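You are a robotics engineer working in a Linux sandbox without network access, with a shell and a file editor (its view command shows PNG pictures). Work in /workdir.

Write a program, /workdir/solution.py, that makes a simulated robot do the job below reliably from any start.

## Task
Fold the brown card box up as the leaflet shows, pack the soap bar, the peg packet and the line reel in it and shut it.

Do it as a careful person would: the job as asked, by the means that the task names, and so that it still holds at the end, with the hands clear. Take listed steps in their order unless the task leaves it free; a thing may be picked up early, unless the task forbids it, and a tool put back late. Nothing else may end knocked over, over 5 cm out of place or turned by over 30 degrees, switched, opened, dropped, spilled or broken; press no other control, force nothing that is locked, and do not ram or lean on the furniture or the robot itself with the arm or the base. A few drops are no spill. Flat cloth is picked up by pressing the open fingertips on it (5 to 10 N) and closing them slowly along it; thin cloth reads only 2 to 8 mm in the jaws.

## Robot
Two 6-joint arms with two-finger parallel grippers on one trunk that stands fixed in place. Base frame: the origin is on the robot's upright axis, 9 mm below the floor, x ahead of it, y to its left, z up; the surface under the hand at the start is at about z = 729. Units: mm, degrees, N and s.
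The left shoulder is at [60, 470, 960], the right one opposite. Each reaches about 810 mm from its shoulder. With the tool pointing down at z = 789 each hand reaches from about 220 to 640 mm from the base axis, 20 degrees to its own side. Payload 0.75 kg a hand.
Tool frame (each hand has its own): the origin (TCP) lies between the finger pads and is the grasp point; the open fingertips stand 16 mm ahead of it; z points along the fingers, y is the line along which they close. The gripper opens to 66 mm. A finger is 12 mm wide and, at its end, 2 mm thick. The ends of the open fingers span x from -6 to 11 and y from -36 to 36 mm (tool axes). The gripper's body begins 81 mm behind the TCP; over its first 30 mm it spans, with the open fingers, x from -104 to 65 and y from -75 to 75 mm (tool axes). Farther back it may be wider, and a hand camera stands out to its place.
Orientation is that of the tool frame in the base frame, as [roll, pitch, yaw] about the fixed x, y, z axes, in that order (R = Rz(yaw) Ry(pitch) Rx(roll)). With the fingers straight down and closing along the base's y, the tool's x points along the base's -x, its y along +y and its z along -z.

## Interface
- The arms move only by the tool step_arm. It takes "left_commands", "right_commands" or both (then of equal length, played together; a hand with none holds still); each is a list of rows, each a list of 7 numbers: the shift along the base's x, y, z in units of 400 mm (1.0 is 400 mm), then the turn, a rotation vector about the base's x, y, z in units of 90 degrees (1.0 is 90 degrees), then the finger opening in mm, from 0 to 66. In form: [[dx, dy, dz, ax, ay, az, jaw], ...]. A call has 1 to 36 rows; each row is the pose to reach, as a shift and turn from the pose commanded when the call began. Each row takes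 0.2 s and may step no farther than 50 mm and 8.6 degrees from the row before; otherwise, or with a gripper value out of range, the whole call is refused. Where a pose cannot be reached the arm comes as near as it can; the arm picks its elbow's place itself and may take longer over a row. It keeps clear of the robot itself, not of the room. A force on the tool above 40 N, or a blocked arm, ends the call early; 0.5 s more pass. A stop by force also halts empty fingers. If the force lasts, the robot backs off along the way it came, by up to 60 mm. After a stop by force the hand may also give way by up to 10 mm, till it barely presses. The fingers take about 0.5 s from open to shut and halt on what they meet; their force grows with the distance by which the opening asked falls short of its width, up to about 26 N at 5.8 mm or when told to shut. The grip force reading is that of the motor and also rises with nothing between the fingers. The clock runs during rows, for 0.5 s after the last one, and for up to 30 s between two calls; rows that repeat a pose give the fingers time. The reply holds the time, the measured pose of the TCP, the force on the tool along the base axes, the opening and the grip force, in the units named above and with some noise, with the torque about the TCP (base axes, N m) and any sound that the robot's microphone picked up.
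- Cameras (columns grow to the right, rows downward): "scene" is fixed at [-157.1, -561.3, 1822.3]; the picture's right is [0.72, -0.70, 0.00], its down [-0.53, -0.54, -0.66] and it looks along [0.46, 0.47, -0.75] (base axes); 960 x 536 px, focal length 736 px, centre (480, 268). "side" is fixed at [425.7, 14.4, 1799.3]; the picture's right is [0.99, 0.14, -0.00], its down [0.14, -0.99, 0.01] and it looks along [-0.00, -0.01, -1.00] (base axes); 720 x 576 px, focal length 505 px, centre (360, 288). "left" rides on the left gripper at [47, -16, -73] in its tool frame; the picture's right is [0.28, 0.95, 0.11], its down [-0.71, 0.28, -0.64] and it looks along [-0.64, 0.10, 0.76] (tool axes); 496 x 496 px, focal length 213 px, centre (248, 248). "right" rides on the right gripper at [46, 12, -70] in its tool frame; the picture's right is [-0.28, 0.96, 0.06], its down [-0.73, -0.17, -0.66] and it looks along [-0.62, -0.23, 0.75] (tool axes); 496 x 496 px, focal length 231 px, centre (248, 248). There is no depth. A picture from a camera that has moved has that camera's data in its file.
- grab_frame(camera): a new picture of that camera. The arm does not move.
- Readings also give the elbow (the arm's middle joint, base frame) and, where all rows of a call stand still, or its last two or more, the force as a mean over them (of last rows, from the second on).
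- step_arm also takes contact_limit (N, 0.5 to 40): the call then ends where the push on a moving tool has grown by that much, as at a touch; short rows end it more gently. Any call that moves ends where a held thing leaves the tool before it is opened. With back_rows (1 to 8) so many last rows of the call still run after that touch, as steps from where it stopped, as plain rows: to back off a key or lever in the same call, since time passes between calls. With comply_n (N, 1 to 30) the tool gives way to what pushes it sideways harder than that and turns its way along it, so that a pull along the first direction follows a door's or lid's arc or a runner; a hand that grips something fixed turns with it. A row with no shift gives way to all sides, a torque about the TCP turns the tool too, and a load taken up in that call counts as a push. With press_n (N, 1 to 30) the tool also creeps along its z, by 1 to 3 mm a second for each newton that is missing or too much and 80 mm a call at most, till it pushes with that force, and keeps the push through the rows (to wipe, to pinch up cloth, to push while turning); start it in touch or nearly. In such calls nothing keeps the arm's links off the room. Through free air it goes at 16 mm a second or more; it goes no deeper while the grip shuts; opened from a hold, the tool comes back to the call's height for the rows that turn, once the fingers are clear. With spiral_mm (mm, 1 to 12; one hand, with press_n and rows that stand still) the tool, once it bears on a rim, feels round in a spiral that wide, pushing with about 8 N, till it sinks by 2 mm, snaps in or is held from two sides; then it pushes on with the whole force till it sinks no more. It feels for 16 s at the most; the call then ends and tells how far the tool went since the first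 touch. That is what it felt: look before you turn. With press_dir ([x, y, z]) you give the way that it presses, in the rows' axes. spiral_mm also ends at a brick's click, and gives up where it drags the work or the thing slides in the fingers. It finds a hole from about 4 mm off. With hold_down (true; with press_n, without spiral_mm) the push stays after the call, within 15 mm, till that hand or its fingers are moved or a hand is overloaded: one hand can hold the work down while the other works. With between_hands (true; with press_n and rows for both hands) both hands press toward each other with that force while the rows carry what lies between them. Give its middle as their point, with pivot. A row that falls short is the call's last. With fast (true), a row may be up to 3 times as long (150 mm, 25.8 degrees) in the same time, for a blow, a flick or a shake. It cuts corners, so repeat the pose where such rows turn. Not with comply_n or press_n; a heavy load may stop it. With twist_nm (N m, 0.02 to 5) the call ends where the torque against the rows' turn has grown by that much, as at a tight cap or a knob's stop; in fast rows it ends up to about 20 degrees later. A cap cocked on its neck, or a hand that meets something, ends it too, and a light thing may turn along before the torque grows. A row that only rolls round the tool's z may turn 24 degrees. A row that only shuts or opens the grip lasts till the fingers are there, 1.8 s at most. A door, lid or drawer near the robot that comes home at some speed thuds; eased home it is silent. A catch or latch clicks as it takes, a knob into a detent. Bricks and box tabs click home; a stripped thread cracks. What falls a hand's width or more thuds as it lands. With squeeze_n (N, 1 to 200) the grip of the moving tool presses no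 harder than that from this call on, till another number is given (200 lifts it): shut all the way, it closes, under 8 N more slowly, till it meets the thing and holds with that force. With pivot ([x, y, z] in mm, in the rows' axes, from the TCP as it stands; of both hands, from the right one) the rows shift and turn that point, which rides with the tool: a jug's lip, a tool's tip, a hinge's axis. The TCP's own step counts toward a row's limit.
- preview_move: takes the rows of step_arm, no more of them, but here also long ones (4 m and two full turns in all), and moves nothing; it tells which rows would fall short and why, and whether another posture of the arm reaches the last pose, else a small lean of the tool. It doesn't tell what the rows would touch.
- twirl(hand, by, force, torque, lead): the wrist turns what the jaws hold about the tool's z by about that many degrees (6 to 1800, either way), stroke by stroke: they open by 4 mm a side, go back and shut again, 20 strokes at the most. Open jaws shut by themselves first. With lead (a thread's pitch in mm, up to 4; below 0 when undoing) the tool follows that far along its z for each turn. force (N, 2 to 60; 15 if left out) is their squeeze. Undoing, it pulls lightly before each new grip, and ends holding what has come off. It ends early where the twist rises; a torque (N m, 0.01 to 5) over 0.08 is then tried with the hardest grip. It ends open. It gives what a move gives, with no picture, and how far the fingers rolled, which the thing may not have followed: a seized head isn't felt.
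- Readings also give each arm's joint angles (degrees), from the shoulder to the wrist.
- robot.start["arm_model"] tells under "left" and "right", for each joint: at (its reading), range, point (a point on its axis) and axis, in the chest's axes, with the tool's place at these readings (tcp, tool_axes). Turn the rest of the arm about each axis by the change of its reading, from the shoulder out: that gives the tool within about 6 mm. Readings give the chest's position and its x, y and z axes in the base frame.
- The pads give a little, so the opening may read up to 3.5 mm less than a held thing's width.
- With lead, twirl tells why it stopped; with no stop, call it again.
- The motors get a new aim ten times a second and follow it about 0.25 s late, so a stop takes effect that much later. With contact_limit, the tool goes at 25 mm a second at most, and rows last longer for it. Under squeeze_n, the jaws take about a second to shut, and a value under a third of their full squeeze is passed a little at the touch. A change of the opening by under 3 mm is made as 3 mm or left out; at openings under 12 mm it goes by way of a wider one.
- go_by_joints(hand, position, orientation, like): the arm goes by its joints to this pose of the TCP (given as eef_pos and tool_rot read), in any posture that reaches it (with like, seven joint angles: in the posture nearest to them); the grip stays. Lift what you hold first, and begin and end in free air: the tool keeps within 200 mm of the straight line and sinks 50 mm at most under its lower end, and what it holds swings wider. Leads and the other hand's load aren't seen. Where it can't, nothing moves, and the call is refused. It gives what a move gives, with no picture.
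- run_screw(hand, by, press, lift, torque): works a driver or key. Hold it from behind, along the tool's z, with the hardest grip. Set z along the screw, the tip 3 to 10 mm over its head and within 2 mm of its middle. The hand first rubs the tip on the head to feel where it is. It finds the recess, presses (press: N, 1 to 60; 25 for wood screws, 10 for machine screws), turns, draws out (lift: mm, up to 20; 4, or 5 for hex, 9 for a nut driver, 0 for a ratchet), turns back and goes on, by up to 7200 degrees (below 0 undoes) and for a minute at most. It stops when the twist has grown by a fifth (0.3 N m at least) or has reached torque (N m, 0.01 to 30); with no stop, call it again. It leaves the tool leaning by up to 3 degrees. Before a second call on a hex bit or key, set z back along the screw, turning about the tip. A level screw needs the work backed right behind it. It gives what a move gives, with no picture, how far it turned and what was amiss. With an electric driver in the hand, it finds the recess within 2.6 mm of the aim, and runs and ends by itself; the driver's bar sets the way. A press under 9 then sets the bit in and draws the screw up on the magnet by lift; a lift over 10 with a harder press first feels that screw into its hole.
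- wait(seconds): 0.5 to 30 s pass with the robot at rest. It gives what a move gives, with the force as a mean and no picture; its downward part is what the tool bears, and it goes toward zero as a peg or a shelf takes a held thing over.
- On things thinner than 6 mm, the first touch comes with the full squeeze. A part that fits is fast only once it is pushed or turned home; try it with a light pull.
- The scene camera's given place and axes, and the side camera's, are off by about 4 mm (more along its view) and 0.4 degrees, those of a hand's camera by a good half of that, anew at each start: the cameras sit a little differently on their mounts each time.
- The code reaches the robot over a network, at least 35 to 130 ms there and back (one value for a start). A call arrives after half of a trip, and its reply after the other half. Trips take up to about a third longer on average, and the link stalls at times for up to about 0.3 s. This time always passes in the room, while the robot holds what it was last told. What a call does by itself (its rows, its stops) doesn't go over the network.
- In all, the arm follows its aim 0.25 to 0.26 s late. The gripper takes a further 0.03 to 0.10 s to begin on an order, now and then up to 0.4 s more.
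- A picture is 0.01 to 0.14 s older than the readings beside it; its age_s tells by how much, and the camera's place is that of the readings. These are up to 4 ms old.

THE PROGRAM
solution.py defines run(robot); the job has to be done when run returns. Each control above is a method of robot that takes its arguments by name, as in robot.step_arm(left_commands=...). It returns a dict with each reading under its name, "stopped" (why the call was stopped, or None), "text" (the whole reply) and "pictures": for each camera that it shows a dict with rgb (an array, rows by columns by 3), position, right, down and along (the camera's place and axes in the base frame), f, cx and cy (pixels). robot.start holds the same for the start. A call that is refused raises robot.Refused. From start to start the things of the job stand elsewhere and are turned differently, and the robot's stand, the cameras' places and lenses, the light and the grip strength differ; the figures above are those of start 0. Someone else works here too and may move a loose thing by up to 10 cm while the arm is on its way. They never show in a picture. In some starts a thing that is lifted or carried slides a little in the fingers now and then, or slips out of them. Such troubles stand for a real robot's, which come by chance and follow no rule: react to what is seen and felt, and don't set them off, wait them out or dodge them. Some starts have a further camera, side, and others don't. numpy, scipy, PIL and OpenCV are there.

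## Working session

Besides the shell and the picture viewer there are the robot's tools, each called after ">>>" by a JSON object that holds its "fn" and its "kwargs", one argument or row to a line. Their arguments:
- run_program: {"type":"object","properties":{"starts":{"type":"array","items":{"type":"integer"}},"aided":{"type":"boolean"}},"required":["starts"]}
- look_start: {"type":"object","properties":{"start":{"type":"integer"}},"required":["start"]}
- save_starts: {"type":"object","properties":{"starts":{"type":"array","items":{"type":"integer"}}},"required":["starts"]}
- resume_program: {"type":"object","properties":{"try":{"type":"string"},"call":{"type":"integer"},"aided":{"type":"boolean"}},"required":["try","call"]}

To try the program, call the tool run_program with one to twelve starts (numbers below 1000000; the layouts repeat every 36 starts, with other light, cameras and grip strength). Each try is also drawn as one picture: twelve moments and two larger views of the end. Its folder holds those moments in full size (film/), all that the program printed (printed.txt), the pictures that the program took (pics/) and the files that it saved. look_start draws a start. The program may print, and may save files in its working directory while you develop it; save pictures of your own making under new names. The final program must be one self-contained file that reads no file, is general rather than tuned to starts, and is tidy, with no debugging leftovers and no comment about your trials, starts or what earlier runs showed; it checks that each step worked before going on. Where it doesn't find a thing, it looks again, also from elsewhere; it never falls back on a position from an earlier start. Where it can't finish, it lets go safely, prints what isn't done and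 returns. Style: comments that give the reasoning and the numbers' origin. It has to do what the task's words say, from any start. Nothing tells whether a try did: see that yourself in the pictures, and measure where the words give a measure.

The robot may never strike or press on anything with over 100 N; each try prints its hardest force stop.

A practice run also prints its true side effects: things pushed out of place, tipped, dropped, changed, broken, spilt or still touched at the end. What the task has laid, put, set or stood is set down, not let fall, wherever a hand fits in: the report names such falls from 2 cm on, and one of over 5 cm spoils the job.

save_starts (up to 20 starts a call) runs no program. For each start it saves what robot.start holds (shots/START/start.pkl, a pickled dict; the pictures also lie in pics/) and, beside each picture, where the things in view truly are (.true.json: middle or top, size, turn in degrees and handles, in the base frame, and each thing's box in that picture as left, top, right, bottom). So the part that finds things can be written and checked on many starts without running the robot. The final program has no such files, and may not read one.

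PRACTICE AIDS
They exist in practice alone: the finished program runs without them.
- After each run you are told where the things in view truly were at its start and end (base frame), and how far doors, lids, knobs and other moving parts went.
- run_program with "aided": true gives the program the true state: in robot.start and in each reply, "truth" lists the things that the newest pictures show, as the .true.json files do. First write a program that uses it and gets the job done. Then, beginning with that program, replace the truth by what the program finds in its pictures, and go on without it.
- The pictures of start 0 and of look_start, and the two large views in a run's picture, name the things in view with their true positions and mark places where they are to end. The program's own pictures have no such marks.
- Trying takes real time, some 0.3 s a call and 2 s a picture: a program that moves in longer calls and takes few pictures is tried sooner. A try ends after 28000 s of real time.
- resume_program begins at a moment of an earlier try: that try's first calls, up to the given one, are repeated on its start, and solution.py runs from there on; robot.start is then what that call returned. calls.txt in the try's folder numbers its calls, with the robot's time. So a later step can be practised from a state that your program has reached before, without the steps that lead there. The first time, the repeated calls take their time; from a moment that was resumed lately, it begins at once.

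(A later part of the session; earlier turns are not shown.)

```bash
cd /workdir && cat src/c_model.py src/d_eyes.py
```

```text
# ---------------------------------------------------------------- the blank

CARD = 2.8
HALF_U, HALF_V, WALL = 96.6, 89.1, 51.1
EAR_V = 85.7


def mirrored(half):
    return half + [(-u, v) for u, v in half[::-1]]


def die_cut():
    """name: (parent, point of the crease, its axis, outline), in the flat blank's frame."""
    cut = {
        "base": (None, (0, 0), X, mirrored([(96.6, -89.1), (96.6, 89.1)])),
        "front": ("base", (0, -89.1), -X, mirrored([(98, -140.2), (98, -96), (96.6, -89.1)])),
        "top": ("front", (0, -140.2), -X, mirrored([(93.5, -147), (93.5, -140.2)])),
        "inner": ("top", (0, -147), -X, mirrored([(36, -196.7), (38, -200), (70, -200), (72, -196.7), (91, -196.7), (93.5, -147)])),
        "back": ("base", (0, 89.1), X, mirrored([(96.6, 89.1), (96.6, 140.2)])),
        "lid": ("back", (0, 140.2), X, mirrored([(92.1, 140.2), (92.1, 308.6)])),
        "flap": ("lid", (0, 308.6), X, mirrored([(87.5, 308.6), (75.4, 351)])),
    }
    for s in (-1, 1):
        cut["side", s] = ("base", (s * 96.6, 0), -s * Y, [(s * u, v) for u, v in [(96.6, -85.7), (147.7, -85.7), (147.7, 85.7), (96.6, 85.7)]])
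        cut["wing", s] = ("lid", (s * 92.1, 224), -s * Y, [(s * u, v) for u, v in [(92.1, 146), (103, 149), (113, 156.5), (122, 167), (135, 193), (135, 284.8), (92.1, 301.5)]])
        for e in (-1, 1):
            cut["ear", s, e] = (("side", s), (s * 122, e * 85.7), e * X, [(s * u, e * v) for u, v in [(99.7, 85.7), (146, 85.7), (146, 125.5), (136, 145 - 0.7 * e), (99.7, 145 - 0.7 * e)]])
    return cut


CUT = die_cut()
PANELS = list(CUT)
SLOTS = [[(s * 36, -85.0), (s * 72, -85.0), (s * 72, -79.8), (s * 36, -79.8)] for s in (-1, 1)]


def inside(outline, points):
    """Which of the points (n by 2) lie in a polygon."""
    a = np.asarray(outline, float)
    b = np.roll(a, -1, 0)
    u, v = points[:, :1], points[:, 1:2]
    cross = (a[:, 1] > v) != (b[:, 1] > v)
    at = a[:, 0] + (v - a[:, 1]) * (b[:, 0] - a[:, 0]) / (b[:, 1] - a[:, 1] + 1e-12)
    return (cross & (u < at)).sum(1) % 2 == 1


def edge_samples(spacing=7):
    """Points on the cut edges and creases: panel number, place, outward normal, is it a crease."""
    rows = []
    for k, name in enumerate(PANELS):
        _, point, axis, outline = CUT[name]
        for ring in [outline] + (SLOTS if name == "base" else []):
            ring, hole = np.array(ring, float), ring is not outline
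            for a, b in zip(ring, np.roll(ring, -1, 0)):
                n = int(np.linalg.norm(b - a) / spacing)
                if n == 0:
                    continue
                places = a + (b - a) * ((np.arange(n) + 0.5) / n)[:, None]
                out = unit([b[1] - a[1], a[0] - b[0]])
                if inside(ring, places[:1] + 0.1 * out)[0] != hole:
                    out = -out
                for p in places:
                    beyond = [other for other in PANELS if other != name and inside(CUT[other][3], (p + 0.3 * out)[None])[0]]
                    if not beyond or beyond[0] == CUT[name][0]:
                        rows.append((k, *p, 0, *out, 0, bool(beyond)))
    rows = np.array(rows)
    return rows[:, 0].astype(int), rows[:, 1:4], rows[:, 4:7], rows[:, 7] > 0


EDGE_PANEL, EDGE_PLACE, EDGE_OUT, EDGE_CREASE = edge_samples()


def frames(angles):
    """Pose of each panel in the box's frame, for crease angles given by name."""
    out = {None: np.eye(4)}
    for name, (parent, point, axis, _) in CUT.items():
        angle = angles.get(name, 0)
        out[name] = out[parent] @ about(np.array([*point, 0.0]), axis, angle) if angle else out[parent]
    return out


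# ---------------------------------------------------------------- pictures

class View:
    def __init__(self, picture):
        self.rgb = np.ascontiguousarray(picture["rgb"])
        u, _, v = np.linalg.svd(np.array([picture["right"], picture["down"], picture["along"]], float).T)
        self.given = pose(picture["position"], u @ v)
        self.place = self.given.copy()
        self.f, self.centre = picture["f"], np.array([picture["cx"], picture["cy"]]) - 0.5
        r, g, b = cv2.split(np.log(self.rgb.astype(np.float32) + 12))
        self.tones = cv2.merge([(r + g + b) / 3, r - g, (r + g) / 2 - b])
        light = cv2.GaussianBlur(self.rgb[..., 0], (0, 0), 1)
        dark = (light < 0.36 * np.percentile(light, 85)).astype(np.uint8)
        self.dark = cv2.dilate(cv2.morphologyEx(dark, cv2.MORPH_OPEN, np.ones((7, 7), np.uint8)), np.ones((7, 7), np.uint8))

    def project(self, points, place=None):
        p = apply(inverse(self.place if place is None else place), points)
        return self.centre + self.f * p[..., :2] / np.maximum(p[..., 2:], 5)

    def cast(self, pixels, z):
        """Where the pixels' rays meet the level plane at height z."""
        pixels = np.asarray(pixels, float)
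        rays = np.concatenate([(pixels - self.centre) / self.f, np.ones_like(pixels[..., :1])], -1) @ self.place[:3, :3].T
        return self.place[:3, 3] + rays * (z - self.place[2, 3]) / np.minimum(rays[..., 2:], -1e-3)


def sample(image, pixels, outside=0):
    flat = pixels.reshape(len(pixels), -1, 2).astype(np.float32)
    got = cv2.remap(image, flat[..., 0], flat[..., 1], cv2.INTER_LINEAR, borderMode=cv2.BORDER_CONSTANT, borderValue=outside)
    return got.reshape(pixels.shape[:-1] + image.shape[2:])


def hidden(points, eye, panels, own=None):
    """Which points a panel hides from the eye."""
    out = np.zeros(len(points), bool)
    for k, name in enumerate(PANELS):
        back = inverse(panels[k])
        e, p = apply(back, eye), apply(back, points)
        test = np.flatnonzero((p[:, 2] * np.sign(e[2]) < -0.5) & (own != k))
        hit = p[test] + (e - p[test]) * (p[test, 2] / (p[test, 2] - e[2]))[:, None]
        out[test] |= inside(CUT[name][3], hit)
    return out


def panel_poses(box, angles):
    f = frames(angles)
    return np.array([box @ f[name] for name in PANELS])


class Edges:
    """The box's edges that a view should show, and how well the picture backs each at each sideways offset."""

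    def __init__(self, view, place, panels, reach, skip=()):
        eye = place[:3, 3]
        t = panels[EDGE_PANEL]
        mid = np.einsum("nij,nj->ni", t[:, :3, :3], EDGE_PLACE) + t[:, :3, 3]
        out, up = np.einsum("nij,nj->ni", t[:, :3, :3], EDGE_OUT), t[:, :3, 2]
        sight = unit(eye - mid)
        face = np.sign((sight * up).sum(1))
        pixel = view.project(mid, place)
        along = view.project(mid + np.cross(up, out), place) - pixel
        scale = np.linalg.norm(along, axis=1) + 1e-9
        along /= scale[:, None]
        normal = along[:, ::-1] * [1, -1]
        across = ((view.project(mid + out, place) - pixel) * normal).sum(1)
        thick = abs(((view.project(mid + up, place) - pixel) * normal).sum(1)) * CARD
        parent = panels[[PANELS.index(CUT[n][0] or n) for n in PANELS]][EDGE_PANEL][:, :3, 2]
        bent = EDGE_CREASE & ((parent * up).sum(1) < 0.94)
        rim = ~EDGE_CREASE & ((sight * out).sum(1) > 0) & (thick > 0.35)
        lift = np.where(rim, 0, face * CARD / 2)
        self.local = EDGE_PLACE + lift[:, None] * Z
        pixel = view.project(mid + up * lift[:, None], place)
        size = view.rgb.shape[1::-1]
        keep = (apply(inverse(place), mid)[:, 2] > 25) & (pixel > 3).all(1) & (pixel < np.subtract(size, 4)).all(1)
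        keep &= ~np.isin(EDGE_PANEL, [PANELS.index(n) for n in skip])
        keep &= ~EDGE_CREASE | bent | ((abs(across) > 0.3) & (face > 0))
        keep[keep] = ~hidden((mid + 2 * sight)[keep], eye, panels, EDGE_PANEL[keep])
        keep &= sample(view.dark, pixel[None], 1)[0] == 0
        self.index = np.flatnonzero(keep)
        self.view, self.reach = view, reach
        self.local, self.panel, self.pixel, self.normal = self.local[keep], EDGE_PANEL[keep], pixel[keep], normal[keep]
        self.weight = np.clip(scale[keep] * 7 / 6, 0.3, 1)
        self.offsets = np.arange(-reach, reach + 1.0)
        if not keep.any():
            self.score = np.zeros((0, len(self.offsets)))
            return
        rim, bent, crease = rim[keep], bent[keep], EDGE_CREASE[keep]
        span = np.arange(-reach - 9, reach + 10.0)
        run = np.linspace(-1, 1, 7) * np.clip(3.5 * scale[keep], 3, 7)[:, None]
        grid = self.pixel[:, None, None] + span[:, None, None] * self.normal[:, None, None] + run[:, None, :, None] * along[keep][:, None, None]
        profile = sample(view.tones, grid).mean(2)
        blind = ndimage.maximum_filter1d(sample(view.dark, grid, 1).max(2), 5, 1) > 0
        slope = ndimage.gaussian_filter1d(profile, 1.2, 1, order=1)
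        step = np.sqrt(((slope / [0.016, 0.0045, 0.008]) ** 2).sum(2))
        width = np.where(crease, 1.7 * abs(across[keep]), 0.5 * thick[keep])
        ridge = np.zeros_like(step)
        sigmas = np.array([1.0, 1.5, 2.2, 3.2])
        nearest = abs(np.log(width[:, None] / sigmas + 1e-9)).argmin(1)
        for k, sigma in enumerate(sigmas):
            line = profile[nearest == k, :, 0]
            smooth = ndimage.gaussian_filter1d(line, 0.7 * sigma, 1)
            d = int(round(2.2 * sigma))
            left, right = np.roll(smooth, d, 1) - smooth, np.roll(smooth, -d, 1) - smooth
            ridge[nearest == k] = np.maximum(0, np.minimum((left + right) / 2, 2 * np.minimum(left, right)))
        raw = np.where((crease & ~bent)[:, None], ridge / 0.022, np.where(rim[:, None], np.maximum(ridge / 0.04, np.minimum(0.6 * step, 1.5 + 0.02 * step)), step))
        raw = ndimage.gaussian_filter1d(raw, 0.6, 1)
        score = raw ** 2 / (raw ** 2 + 3) * (raw / (ndimage.maximum_filter1d(raw, 7, 1) + 1e-6)) ** 4
        self.score = np.where(blind, 0.1, score)[:, 9:-9]

    def shift(self, place, panels):
        t = panels[self.panel]
        points = np.einsum("nij,nj->ni", t[:, :3, :3], self.local) + t[:, :3, 3]
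        return ((self.view.project(points, place) - self.pixel) * self.normal).sum(1)


def align(views, scene, spread, skip=(), search=True, x=None):
    """Fit numbers x (prior: zero, give or take spread) so that the edges of scene(x) lie on those in the views.

    scene(x) gives the cameras' poses and the panels' poses.
    """
    spread = np.asarray(spread, float)
    n = len(spread)
    x = np.zeros(n) if x is None else np.asarray(x) / spread
    rng = np.random.default_rng(0)
    for reach in (36, 10, 6) if search else (10, 6):
        places, panels = scene(x * spread)
        edges = [Edges(v, p, panels, reach, skip) for v, p in zip(views, places)]
        columns = []
        for k in range(n):
            places, panels = scene((x + 0.01 * np.eye(n)[k]) * spread)
            columns.append(np.concatenate([e.shift(p, panels) for e, p in zip(edges, places)]) / 0.01)
        jac = np.array(columns).T
        score, weight = np.concatenate([e.score for e in edges]), np.concatenate([e.weight for e in edges])
        if len(score) < 10:
            return x * spread, np.diag(spread ** 2), 0.0
        offsets, rows = edges[0].offsets, np.arange(len(score))
        d = np.zeros(n)
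        if reach > 10:
            crowd = rng.normal(size=(600, n))
            crowd[0] = 0
            for blur in (6, 6, 4, 4, 2.5, 2.5, 1.5, 1.5):
                soft = ndimage.gaussian_filter1d(score, blur, 1, mode="nearest") * blur ** 0.5
                soft = (soft - soft.mean(1, keepdims=True)) * weight[:, None]
                soft[:, [0, -1]] = 0
                at = np.clip(np.rint(crowd @ jac.T).astype(int) + reach, 0, 2 * reach)
                merit = soft[rows, at].sum(1) - 0.25 * ((x + crowd) ** 2).sum(1)
                best = crowd[np.argsort(-merit)[:30]]
                shape = np.linalg.cholesky(np.linalg.inv(n * jac.T @ jac / len(jac) / blur ** 2 + 4 * np.eye(n)))
                crowd = np.r_[best, np.repeat(best, 15, 0) + rng.normal(size=(450, n)) @ shape.T]
            d = best[0]
        for sigma in {36: (3, 2.5, 2, 2), 10: (3, 2.5, 2, 2, 1.5, 1.5), 6: (1.5, 1.5, 1.2, 1.2, 1.2, 1.2)}[reach]:
            near = score * np.exp(-0.5 * ((offsets - (jac @ d)[:, None]) / sigma) ** 2)
            total = near.sum(1)
            trust = 0.5 * weight * total ** 2 / (total ** 2 + 0.3) / sigma ** 2
            info = jac.T @ (jac * trust[:, None]) + np.eye(n)
            d = np.linalg.solve(info, jac.T @ (trust * (near @ offsets) / (total + 1e-9)) - x)
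        x = x + d
    support = (weight * np.minimum(total, 1)).sum() / (weight.sum() + 5)
    return x * spread, np.linalg.inv(info) * np.outer(spread, spread), support


def nudge(t, x, centre=None):
    """Pose t shifted by x[:3] (mm) and turned by x[3:6] (degrees, base axes) about a centre."""
    centre = t[:3, 3] if centre is None else centre
    r = rot(np.radians(x[3:6]))
    return pose(centre + x[:3] - r @ centre, r) @ t


# ---------------------------------------------------------------- looking

CELL = 2.5
TABLE = np.stack(np.meshgrid(np.arange(-200, 1000, CELL), np.arange(-600, 900, CELL), indexing="ij"), -1)


def from_above(view, image, z, outside=0):
    """A picture laid out on the level plane at height z, one pixel for each cell of TABLE."""
    return sample(image, view.project(np.dstack([TABLE, np.full(TABLE.shape[:2], z)])), outside)


def edge_maps(view, z):
    """For twelve directions of an edge's normal, how much each cell of a level plane looks like such an edge."""
    tones = from_above(view, cv2.GaussianBlur(view.tones, (0, 0), 0.8), z) / np.float32([0.016, 0.0045, 0.008])
    blind = cv2.dilate(from_above(view, view.dark, z, 1), np.ones((5, 5), np.uint8)) > 0
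    gx, gy = np.gradient(tones, axis=(0, 1))
    xx, xy, yy = [cv2.GaussianBlur((a * b).sum(2), (0, 0), 0.9) for a, b in ((gx, gx), (gx, gy), (gy, gy))]
    maps = []
    for a in np.radians(np.arange(12) * 30.0):
        score = np.maximum(0, ((xx - yy) * float(np.cos(a)) + 2 * xy * float(np.sin(a))) / (xx + yy + 3)) ** 2 * ~blind
        maps.append((score - cv2.blur(score, (13, 13))) * ~blind)
    return maps


def search(views, z, angles, skip=()):
    """The pose on the table at which the box's level edges fit the views best, and how clearly it beats any other."""
    panels = panel_poses(np.eye(4), angles)[EDGE_PANEL]
    points = np.einsum("nij,nj->ni", panels[:, :3, :3], EDGE_PLACE) + panels[:, :3, 3]
    runs = np.einsum("nij,nj->ni", panels[:, :3, :3], np.cross(Z, EDGE_OUT))
    use = (abs(runs[:, 2]) < 0.35) & (points[:, 2] < 60) & ~np.isin(EDGE_PANEL, [PANELS.index(name) for name in skip])
    points, runs, weights = points[use], runs[use], np.where(EDGE_CREASE[use], 0.3, 1).astype(np.float32)
    layers = np.rint(points[:, 2] / 12.5) * 12.5
    margin = int(380 / CELL)
    size = np.subtract(TABLE.shape[:2], 2 * margin)
    yaws, total = np.arange(-50, 50.5, 1.25), 0
    for view in views:
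        maps = {layer: edge_maps(view, z + layer) for layer in set(layers)}
        fit = np.zeros((len(yaws), *size), np.float32)
        for sheet, yaw in zip(fit, yaws):
            cells = np.rint(points @ turn(Z, yaw).T / CELL).astype(int) + margin
            ways = np.rint((heading(runs.T) + yaw + 90) / 15).astype(int) % 12
            for (i, j, _), way, layer, weight in zip(cells, ways, layers, weights):
                sheet += weight * maps[layer][way][i:i + size[0], j:j + size[1]]
        total = total + ndimage.uniform_filter(ndimage.maximum_filter(fit, (4, 9, 9)), (2, 3, 3)) ** 2
    k, i, j = np.unravel_index(total.argmax(), total.shape)
    best = total[k, i, j]
    total[:, max(0, i - 12):i + 13, max(0, j - 12):j + 13] = 0
    return pose([*TABLE[i + margin, j + margin], z], turn(Z, yaws[k])), best / total.max()


FLAT = panel_poses(np.eye(4), {})


class Eyes:
    """The cameras, and the fit of their errors and the arms' on the flat blank."""

    def __init__(self, robot, arms):
        self.robot, self.arms = robot, arms
        pictures = robot.start["pictures"]
        self.fixed = [camera for camera in pictures if camera not in HANDS]
        self.mount = {camera: np.zeros(6) for camera in pictures}
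        self.first = {camera: self.view(camera, picture) for camera, picture in pictures.items()}
        self.bracket = {h: inverse(arms[h].reading) @ self.first[h].given for h in HANDS}

    def view(self, camera, picture=None):
        view = View(picture or self.robot.grab_frame(camera=camera)["pictures"][camera])
        view.camera, view.seen = camera, None
        if camera in HANDS:
            view.q = self.arms[camera].q.copy()
            view.bracket = inverse(self.arms[camera].chain(view.q)[0]) @ view.given
        view.place = self.place(view)
        return view

    def place(self, view):
        error = self.mount[view.camera]
        given = self.arms[view.camera].true(view.q) @ view.bracket if view.camera in HANDS else view.given
        return given @ pose(error[:3], rot(np.radians(error[3:])))

    def shows(self, hand, goal, points):
        """Which points the hand's camera would show from a pose; the fingers fill the picture's lower half."""
        view = self.first[hand]
        share = view.project(points, goal @ self.bracket[hand]) / view.rgb.shape[1::-1]
        return ((share > 0.03) & (share < [0.97, 0.42])).all(-1)

    def sight(self, view, box):
        """Where a camera stands in the flat blank's frame, by its picture alone."""
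        place = inverse(box) @ self.place(view)
        x, spread, view.support = align([view], lambda x: ([nudge(place, x, 0 * Z)], FLAT), [12, 12, 7, 1.5, 1.5, 3])
        view.seen = nudge(place, x, 0 * Z)
        view.weights = np.linalg.cholesky(np.linalg.inv(spread + np.diag([0.5, 0.5, 0.5, 0.1, 0.1, 0.1]) ** 2)).T

    def calibrate(self, views, box, anew=False):
        """Fit the blank's pose, the joints' offsets and the cameras' mounts to the sightings; odd ones count little."""
        for view in views:
            if anew or view.seen is None:
                self.sight(view, box)
        errors = [self.arms[h].error for h in HANDS] + list(self.mount.values())
        spread = np.r_[[1, 0.5, 0.5, 2, 2, 2] * 2, np.concatenate([np.repeat([2, 0.25] if c in HANDS else [4, 0.4], 3) for c in self.mount]), 50, 50, 20, 10]

        def misses(x):
            x = x * spread
            for error, values in zip(errors, x[:-4].reshape(-1, 6)):
                error[:] = values
            moved = nudge(box, np.r_[x[-4:-1], 0, 0, x[-1]])
            motions = [inverse(moved) @ self.place(v) @ inverse(v.seen) for v in views]
            return np.array([v.weights @ np.r_[m[:3, 3], np.degrees(rotvec(m))] for v, m in zip(views, motions)]), moved

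        x = np.r_[np.concatenate(errors), np.zeros(4)] / spread
        miss = misses(x)[0]
        jac = np.stack([(misses(x + step)[0] - miss) * 1e3 for step in 1e-3 * np.eye(len(x))], -1)
        trust = np.ones(len(views))
        for scale in np.geomspace(2000, 20, 12):
            step = np.linalg.solve(np.einsum("n,nij,nik->jk", trust, jac, jac) + np.eye(len(x)), -np.einsum("n,nij,ni->j", trust, jac, miss) - x)
            trust = 1 / (1 + ((miss + jac @ step) ** 2).sum(1) / scale)
        return misses(x + step)[1], trust


def branch(names):
    """These panels and all that hang on them."""
    out = list(names)
    for name, (parent, *_) in CUT.items():
        if parent in out and name not in out:
            out.append(name)
    return out


def refine(views, box, angles, loose, skip=(), slide=0):
    """Fit the box's pose on the table and the loose creases' angles; with slide (mm), search that far for the pose."""
    def state(x):
        return nudge(box, np.r_[x[:2], 0, 0, 0, x[2]]), {**angles, **{name: angles[name] + a for name, a in zip(loose, x[3:])}}

    def scene(x):
        shifts = np.zeros((len(views), 3)) if slide else x[3 + len(loose):].reshape(-1, 3)
        return [pose(shift) @ view.place for view, shift in zip(views, shifts)], panel_poses(*state(x))

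    spread = [slide, slide, slide / 3] if slide else [3, 3, 1] + [2.5] * len(loose) + [0.3 if view.camera in HANDS else 1 for view in views for _ in "xyz"]
    x, _, support = align(views, scene, spread, skip, slide > 0)
    return *state(x), support


def merit(views, box, angles, skip=()):
    """How much of the edges that the views should show they do show, less what is missing."""
    panels = panel_poses(box, angles)
    edges = [Edges(view, view.place, panels, 1, skip) for view in views]
    return sum(e.weight @ (e.score.max(1, initial=0) - 0.35) for e in edges)


def track(views, box, angles, worked):
    """Follow the box: its pose by the panels that were left alone, then each worked crease's angle, then all at once."""
    box = refine(views, box, angles, [], branch(worked), 12)[0]
    for k, name in enumerate(worked):
        skip = set(PANELS) - set(branch([name])) | set(branch(worked[k + 1:]))
        options = np.arange(-36 if name[0] == "ear" else 0, 115, 0.7 if name in ("back", "lid") else 2)
        angles = max(({**angles, name: a} for a in options), key=lambda option: merit(views, box, option, skip))
    return refine(views, box, angles, list(angles))


def disc(radius):
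    size = 2 * int(radius / CELL) + 1
    return cv2.getStructuringElement(cv2.MORPH_ELLIPSE, (size, size))


def cells(points):
    """Indices into TABLE for points of the base frame."""
    index = np.clip(np.rint((np.asarray(points)[..., :2] - TABLE[0, 0]) / CELL), 0, np.subtract(TABLE.shape[:2], 1)).astype(int)
    return index[..., 0], index[..., 1]


def chart(views, box):
    """For each cell, how far it is from the things that stand on the table, and how far inside the table's edge."""
    places = apply(inverse(box), np.c_[TABLE.reshape(-1, 2), np.zeros(TABLE.size // 2)])
    blank = np.any([inside(outline, places) for *_, outline in CUT.values()], 0).reshape(TABLE.shape[:2]).astype(np.uint8)
    blank = cv2.dilate(blank, disc(10))
    border = cv2.dilate(blank, disc(50)) > blank
    votes = 100.0 * blank
    for view in views:
        tones = cv2.GaussianBlur(from_above(view, view.tones, box[2, 3]), (0, 0), 1.5)
        seen = from_above(view, view.dark | (view.rgb[..., 0] > 245), box[2, 3], 1) == 0
        seen &= np.linalg.norm(TABLE - view.place[:2, 3], axis=2) < 2.5 * (view.place[2, 3] - box[2, 3])
        if (border & seen).sum() > 1500:
            wood = np.median(tones[border & seen], 0)
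            like = (((tones - wood) / [0.6, 0.035 + 0.08 * wood[2], max(0.075, 0.25 * wood[2])]) ** 2).sum(2) < 1
            votes += seen * (cv2.morphologyEx(like.astype(np.uint8), cv2.MORPH_OPEN, disc(10)) - 0.4)
    parts = ndimage.label(cv2.morphologyEx((votes > 0).astype(np.uint8), cv2.MORPH_OPEN, disc(10)))[0]
    bare = (parts == parts[cells(box[:3, 3])]).astype(np.uint8)
    top = cv2.fillConvexPoly(np.zeros_like(bare), cv2.convexHull(cv2.findNonZero(bare)), 1)
    things = cv2.morphologyEx(top & (1 - bare) & (votes != 0), cv2.MORPH_OPEN, disc(40))
    return [CELL * (ndimage.distance_transform_edt(free) - ndimage.distance_transform_edt(1 - free)) for free in (1 - things, top)]
```

```bash
cd /workdir && cat dev.py x/j1.py x/t1.py x/h12.py ed.py lg.sh build.sh
```

```text
import pickle
np.set_printoptions(precision=1,suppress=True,linewidth=200)
def log(*a):
    with open('log.txt','a') as f: print(*a,file=f)
def draw(view,panels,place=None,s=2,col=(0,255,255),img=None):
    place=view.place if place is None else place
    im=cv2.resize(view.rgb,None,fx=s,fy=s,interpolation=cv2.INTER_CUBIC) if img is None else img
    e=Edges(view,place,panels,2)
    for p,sc in zip(e.pixel,e.score): cv2.circle(im,tuple(int(round(a)) for a in (p+.5)*s-.5),1,col if sc[1:4].max()>.3 else (255,0,0),-1)
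    return im
OFFS={18:{'left':[-0.09,0.0,-0.1,0.5,0.29,2.3],'right':[0.09,0.15,-0.38,-0.18,0.47,-1.19]}}
NAMES={'front wall':'front','wall top':'top','inner wall':'inner','back wall':'back','lid':'lid','lid flap':'flap','left side':('side',-1),'right side':('side',1),'left lid wing':('wing',-1),'right lid wing':('wing',1),
 'left front ear':('ear',-1,-1),'right front ear':('ear',1,-1),'left back ear':('ear',-1,1),'right back ear':('ear',1,1)}
def short(n): return n if isinstance(n,str) else n[0][0]+''.join('+' if k>0 else '-' for k in n[1:])
MID={'base':(0,0),'front':(0,-114.8),'top':(0,-143.6),'inner':(0,-172),'back':(0,114.7),'lid':(0,224.4)}
for s_ in (-1,1):
    MID['side',s_]=(122.1*s_,0); MID['ear',s_,-1]=(122.1*s_,-115.1); MID['ear',s_,1]=(122.1*s_,114.2)
def true_state(truth,A):
    C={}
    for t in truth:
        n=t['name'].replace('brown card box ','')
        if n in NAMES: A[NAMES[n]]=t['now']; C[NAMES[n]]=t['centre']
        if n=='brown card box': C['base']=t['centre']
    F=frames(A); ks=[k for k in C if k in MID and (CUT[k][0] in C or k=='base')]
    if len(ks)<3: return None,C
    p=np.array([apply(F[k],[*MID[k],0]) for k in ks]); q=np.array([C[k] for k in ks])
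    r=Rotation.align_vectors(q-q.mean(0),p-p.mean(0))[0].as_matrix()
    if r[2,2]>np.cos(np.radians(.8)): r=turn(Z,heading(r[:,0]))
    return pose(q.mean(0)-r@p.mean(0),r),C
def tr(robot,label,cams=('side','scene'),A={}):
    T=[]
    for c in cams:
        r=robot.grab_frame(camera=c); T+=r['truth']
        from PIL import Image
        tr.n=getattr(tr,'n',0)+1; Image.fromarray(r['pictures'][c]['rgb']).save(f't{tr.n:03d}_{c}_{label}.png')
    B,C=true_state(T,A)
    log(getattr(robot,'n','')-len(cams),label,None if B is None else f'{B[:3,3]} yaw {heading(B[:3,0]):.1f} tilt {np.degrees(np.arccos(min(1,B[2,2]))):.0f}',' '.join(f'{short(n)}={A[n]:.1f}'+'?'*(n not in C) for n in PANELS if n in A and abs(A[n])>.6))
    return B,dict(A)
def hand(p,toward,across,at=(3.5,0,16)):
    z=unit(toward); y=unit(np.asarray(across,float)-z*(z@across)); R=np.array([np.cross(y,z),y,z]).T
    return pose(np.asarray(p,float)-R@at,R)
import time
class Dev(Folder):
    cheat=True; verbose=True
    def note(s,*a): log('  #',*[short(k) if isinstance(k,tuple) and k in CUT else k for k in a])
    def truth(s):
        s.real=getattr(s,'real',{}); B,C=true_state(s.robot.seen,s.real); s.robot.seen=[]
        if B is not None:
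            if not hasattr(s,'off'): s.off=s.box@inverse(B); log('  # off',(s.box-B)[:3,3],round(heading(s.off[:3,0]),2))
            B=s.off@B
        return B,C
    def dump(s,name,views,**k): pickle.dump(dict(views=[(v.camera,v.rgb,v.f,v.centre,v.place) for v in views],box=s.box,**k),open(name+'.pkl','wb'))
    def survey(s):
        super().survey()
        if s.robot.seen: s.truth()
    def feel(s,c=None,n=None):
        a={}
        if n and s.verbose and not s.fake and 'truth' in s.robot.start: true_state(s.robot.grab_frame(camera=s.arm.hand)['truth'],a); s.robot.seen=[]
        log('   ',st(s,c) if c else f'F {s.arm.force} o {s.arm.opening}',*[f'{short(k)}={a[k]:.0f}' for k in ([CUT[n][0]]*(n[0]=='ear')+[k for k in branch([n]) if k==n or k[0]!='ear']+[('ear',1,-1),('side',1)]*(n=='front') if n else []) if k in a],'clicks %d'%s.hands.clicks if n=='front' else '')
    def see(s,views,worked):
        if s.fake:
            s.support=.7
            for n in worked[:1]: s.angles[n]=min(s.angle(n)+(25 if n[0]!='ear' else 110),{'ear':85,'side':91,'wing':95}.get(n[0],80))
            return
        before=s.box.copy(),dict(s.angles); t=time.process_time(); err=None
        try: super().see(views,worked)
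        except Failed as e: err=e
        t=time.process_time()-t
        head=f"{s.robot.n-len(views)} t{s.hands.reply['t']:.0f}/{time.time()-s.robot.t0:.0f} {'+'.join(map(short,worked[:1])) or 'pose'}"
        B,C=s.truth() if s.robot.seen else (None,{})
        pickle.dump(dict(views=[(v.camera,v.rgb,v.f,v.centre,v.place) for v in views],worked=worked,before=before,true=(B,dict(getattr(s,'real',{})),list(C)),got=(s.box,s.angles)),open(f'look{s.robot.n:04d}.pkl','wb'))
        if B is None:
            log(head,s.box[:2,3],f'{heading(s.box[:3,0]):.1f}',*[f'{short(n)}={a:.0f}' for n,a in s.angles.items() if n in worked or abs(a-before[1].get(n,0))>2],f'sup {s.support:.2f}')
        else:
            E={n:s.angle(n)-s.real[n] for n in s.real if n in C}; d=s.amiss(B)
            bad=d>4 or any(abs(e)>8 for n,e in E.items() if n!='inner')
            log(head,B[:2,3],f'{heading(B[:3,0]):.1f}',*[f'{short(n)}={a:.0f}' for n,a in s.real.items() if n in worked or abs(a-before[1].get(n,0))>3],f'| err {d:.1f}',*[f'{short(n)}{e:+.0f}' for n,e in E.items() if abs(e)>2.5],f'sup {s.support:.2f} {t:.1f}s'+' BAD'*bool(bad))
            if bad and s.cheat: s.box,s.angles,err=pose([*B[:2,3],s.box[2,3]],turn(Z,heading(B[:3,0]))),{n:a for n,a in s.real.items() if n in s.angles or abs(a)>3},None
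        s.robot.save()
        if err: raise err
class Tap:
    """robot wrapper: saves the program's state before each call, keyed by the last motion's time, for resume_program"""
    def __init__(s,robot): s.r=robot; s.start=robot.start; s.Refused=robot.Refused; s.J=None; s.last=None; s.n=0; s.seen=[]; s.t0=time.time()
    def save(s):
        if s.J is None or s.last is None or type(s.r).__name__=='Fake': return
        st=({h:dict(a.__dict__) for h,a in s.J.hands.arms.items()},{k:v for k,v in s.J.__dict__.items() if k not in ('robot','hands','arm','eyes') and not callable(v)},s.n,
            {k:v for k,v in s.J.eyes.__dict__.items() if k not in ('robot','arms','first')} if hasattr(s.J,'eyes') else {})
        pickle.dump(st,open(key(s.last),'wb'))
    def __getattr__(s,n):
        def f(**k):
            s.n+=1; r=getattr(s.r,n)(**k)
            if 'left_eef_pos' in r: s.last=r
            if n=='grab_frame': s.seen+=r.get('truth',[])
            return r
        return f
def key(r): return '/workdir/state/'+'_'.join(f'{a:.1f}' for a in [r['t'],*r['left_eef_pos'],*r['right_eef_pos']])+'.pkl'
def dev(robot,i=18,cls=None):
    import glob
    robot=Tap(robot)
    if not robot.start.get('pictures'):
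        robot.start=dict(robot.start,pictures={})
        for c in ('scene','side','left','right'):
            try: robot.start['pictures'].update(robot.r.grab_frame(camera=c)['pictures'])
            except robot.Refused: pass
    J=(cls or Dev)(robot); robot.J=J
    if robot.start['t']>1:
        me=np.array([robot.start['t'],*robot.start['left_eef_pos'],*robot.start['right_eef_pos']])
        f=min(glob.glob('/workdir/state/*'),key=lambda f:abs(np.array(f[15:-4].split('_'),float)-me)@[3,1,1,1,1,1,1])
        arms,job,robot.n,eyes=pickle.load(open(f,'rb')); log('resumed',f[15:-4],me)
        for g in sorted(glob.glob('/workdir/runs/*/calls.txt'))[::-1]:
            k=[int(l.split()[0]) for l in open(g) if l.split()[1:4]==[f"{robot.start['t']:.1f}",'s','step_arm'] and abs(int(l.split()[0])-robot.n)<6]
            if k: robot.n=k[0]+len(robot.start['pictures']); break
        for h in HANDS: J.hands.arms[h].__dict__.update(arms[h],error=arms[h]['error'][:6])
        J.__dict__.update(job)
        if eyes: J.eyes.__dict__.update(eyes)
    play=J.hands.play
    def play2(*a,**k): r=play(*a,**k); robot.save(); return r
    J.hands.play=play2
    J.fake=type(robot.r).__name__=='Fake'
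    return J

def run(robot):
    try: main(robot)
    except Failed as e: log('FAILED',e)
def ang(J,n):
    a={}; true_state(J.robot.grab_frame(camera='left' if n!='front' else 'scene')['truth'],a); return a.get(n) if n not in('top','front','inner') else ' '.join(f'{a[k]:.0f}' if k in a else '?' for k in['front','top','inner']+[('side',-1),('side',1),('ear',-1,-1),('ear',1,-1)]*(n=='front'))
def st(J,c):
    A=J.arm; t=apply(inverse(c.frame)@A.true(),[[c.corner,s*c.flip*A.opening/2,16] for s in (-1,1)])
    return f"in {t[0,1]:.1f},{t[0,2]:.1f} out {t[1,1]:.1f},{t[1,2]:.1f} ({heading(t[1,1:]):.1f}) P {A.push+A.load} F {A.force} o {A.opening} g {J.hands.reply[A.hand+'_grasp_force']}"
def probe(J,c,name,tag=''):
    a={}; B,_=true_state(J.robot.grab_frame(camera=J.arm.hand)['truth'],a); J.robot.seen=[]
    d=0 if B is None else ((J.off@B)[:3,3]-J.box[:3,3])@c.frame[:3,1]
    t=J.tips(c); A=J.arm
    log(f"  {tag} lean {heading(t[1]-t[0]):.1f} flap",*[f'{a.get(n,np.nan):.1f}' for n in branch([name])[:2]],f"o {A.opening} g {J.hands.reply[A.hand+'_grasp_force']} in {t[0,0]-d:.1f},{t[0,1]:.1f} out {t[1,0]-d:.1f},{t[1,1]:.1f} d {d:.1f} F {A.force@c.frame[:3,1]:.0f},{A.force[2]:.0f}")
    return a.get(name,0)
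def main(robot):
    J=dev(robot)
    if J.fake: t=robot.start['truth']; J.box=true_state(t,{})[0]; J.room,J.inland=chart(list(J.eyes.first.values()),J.box)
    else: J.survey()
    J.sides(); J.ears(); J.front()
def main(robot):
    J=dev(robot)
    J.shift(J.beside_tray()); J.tuck()
def main(robot):
    J=dev(robot); J.look('begin')
    if J.fake:
        J.box=pose([320,150,720]); J.angles={('side',1):90,('side',-1):90,'front':90,'top':90,'inner':90,'back':30,'lid':0,'flap':63,('wing',1):95,('wing',-1):95,**{('ear',s,e):85 for s in (1,-1) for e in (1,-1)}}; J.look=lambda *a,**k:0
        J.shut(); return
    if J.angle('back')<5:
        J.fold(('wing',-1),42.9,165,92,15); J.fold(('wing',1),42.9,165,92,15); J.fold('flap',42.4,118,58); J.back_wall()
        J.shift(pose([330,10,J.box[2,3]]))
        J.travel((pose([330,330,950],DOWN),0))
        J.arm=J.hands.right
        for c,yaw,w,slot in (((319,-212),91,51,(-42,37)),((422,-238),138,39,(42,-15)),((489,-291),90,55,(-42,-37))):
            g=lambda p,yaw,jaw,up=0:(pose([p[0],p[1],p[2]+up],turn(Z,yaw)@DOWN),jaw)
            p=[*c,744]
            for _ in range(2):
                J.travel(g(p,yaw,66,50)); J.move([g(p,yaw,66,12)]); J.move([g(p,yaw,66)]); J.move([g(p,yaw,w+5)]); J.move([g(p,yaw,0)]*4,squeeze_n=12); J.move([g(p,yaw,0,80)],squeeze_n=12); J.feel()
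                if J.arm.opening>20: break
            p=apply(J.box,[*slot,24])
            J.move([g(p,90,0,80)],25,squeeze_n=12); J.move([g(p,90,0)],squeeze_n=12); J.move([g(p,90,w+6)]*3+[g(p,90,w+6,80)])
        J.travel((pose([300,-250,900],DOWN),66))
        J.arm=J.hands.left; J.look('packed')
    J.three=1
    J.shut()
"""tiny editing helpers: sub(file, old, new), method(file, name, text)"""
import re
def sub(f,a,b,n=1):
    f='/workdir/src/'+f if '/' not in f else f
    s=open(f).read(); assert s.count(a)>=1 and (n==0 or s.count(a)==n),(s.count(a),a); open(f,'w').write(s.replace(a,b))
def method(f,name,text,indent='    '):
    f='/workdir/src/'+f if '/' not in f else f
    s=open(f).read(); m=re.search(r'^'+indent+r'def '+name+r'\(.*?(?=^'+indent+r'def |^\S|\Z)' if indent else r'^def '+name+r'\(.*?\n(?=^\S|\Z)',s,re.S|re.M); assert m,name
    tail=re.search(r'\n*$',m[0])[0]
    open(f,'w').write(s[:m.start()]+(text.strip('\n')+tail if text.strip() else '')+s[m.end():])
# lg.sh RUN START [pattern] [width]
sed -e 's/np.float[0-9]*//g; s/array//g; s/  */ /g; s/\[ /[/g; s/ \]/]/g; s/ sup 0\././; s/ [0-9.]*s$//; s/\/[0-9]* / /' runs/$1_start$2/log.txt | grep -E "${3:-.}" | cut -c1-${4:-150}
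#!/bin/bash
# build.sh [script]: library + (dev helpers + script) -> solution.py ; lib.py = library alone
cd /workdir; cat src/*.py > lib.py
if [ -n "$1" ]; then cat lib.py dev.py $1 > solution.py; else cp lib.py solution.py; fi
python3 -c "import ast;ast.parse(open('solution.py').read())"
```

```bash
cd /workdir && ls runs | tail -8; cat x/k2.py; sh lg.sh 113 35 . 170 | head -70
```

```text
106_start12
107_start12
108_start12
109_start12
110_start12
111_start12
112_start22
113_start35
def main(robot):
    J=dev(robot); name=('side',1); mv=J.move
    def move(goals,*a,**k):
        if k.get('squeeze_n')==9 and len(goals)>15:
            c=Crease(J.box,J.angles,name,0,0,1)
            for i in range(0,len(goals),3): mv(goals[i:i+3],*a,**k); probe(J,c,name)
        else: mv(goals,*a,**k)
    J.move=move
    J.peel(name,WALL)
resumed 292.2_254.0_181.2_868.9_331.1_-478.8_961.1 [292.2 253.9 181.5 869.1 331. -478.9 961.1]
 # crease s+ 5.2 (0, 1)
 # -2.4 -1.9 -1.8 56.8
 # -2.4 -2.5 -2.2 56.8
 # -2.4 -2.8 -2.3 56.8
 # -2.4 -3.0 -2.7 56.8
 # -2.4 -3.2 -2.7 56.6
 # -2.4 -3.4 -2.9 51.8
 in -1.6,1.0 out 50.1,-1.7 (-1.9) P [0. 0. -17.] F [5.9 -1.2 16.3] o 51.8 g 4.2 
 lean 1.6 flap 4.6 0.0 o 50.2 g 9.8 in 0.4,0.9 out 50.6,2.3 d -2.8 F 13,13
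 lean 6.1 flap 9.1 0.0 o 50.2 g 8.8 in 0.1,1.3 out 50.0,6.6 d -2.8 F 12,12
 lean 10.3 flap 13.4 0.0 o 50.0 g 8.5 in 0.4,1.4 out 49.5,10.4 d -3.1 F 12,12
 lean 14.7 flap 17.8 0.0 o 49.8 g 7.8 in 0.4,1.4 out 48.5,14.1 d -3.2 F 12,11
 lean 19.1 flap 22.2 0.0 o 49.6 g 7.9 in 0.6,1.4 out 47.4,17.7 d -3.2 F 12,12
 lean 28.2 flap 5.3 0.0 o 42.8 g 0.1 in 1.8,1.8 out 39.5,22.0 d -4.7 F 6,12
 lean 39.7 flap 5.3 0.0 o 42.2 g 0.0 in 1.6,2.3 out 34.0,29.3 d -4.7 F 3,14
 lean 47.2 flap 5.3 0.0 o 42.0 g 0.0 in 0.8,2.5 out 29.4,33.3 d -4.7 F 6,15
 in -3.9,2.5 out 24.7,33.3 (53.5) P [0. 0. -17.] F [6.3 -0.6 15.1] o 42.0 g 0.0 s+=5 
199 t340 s+ [394.8 220.5] 12.2 s+=5 | err 1.1.68
```

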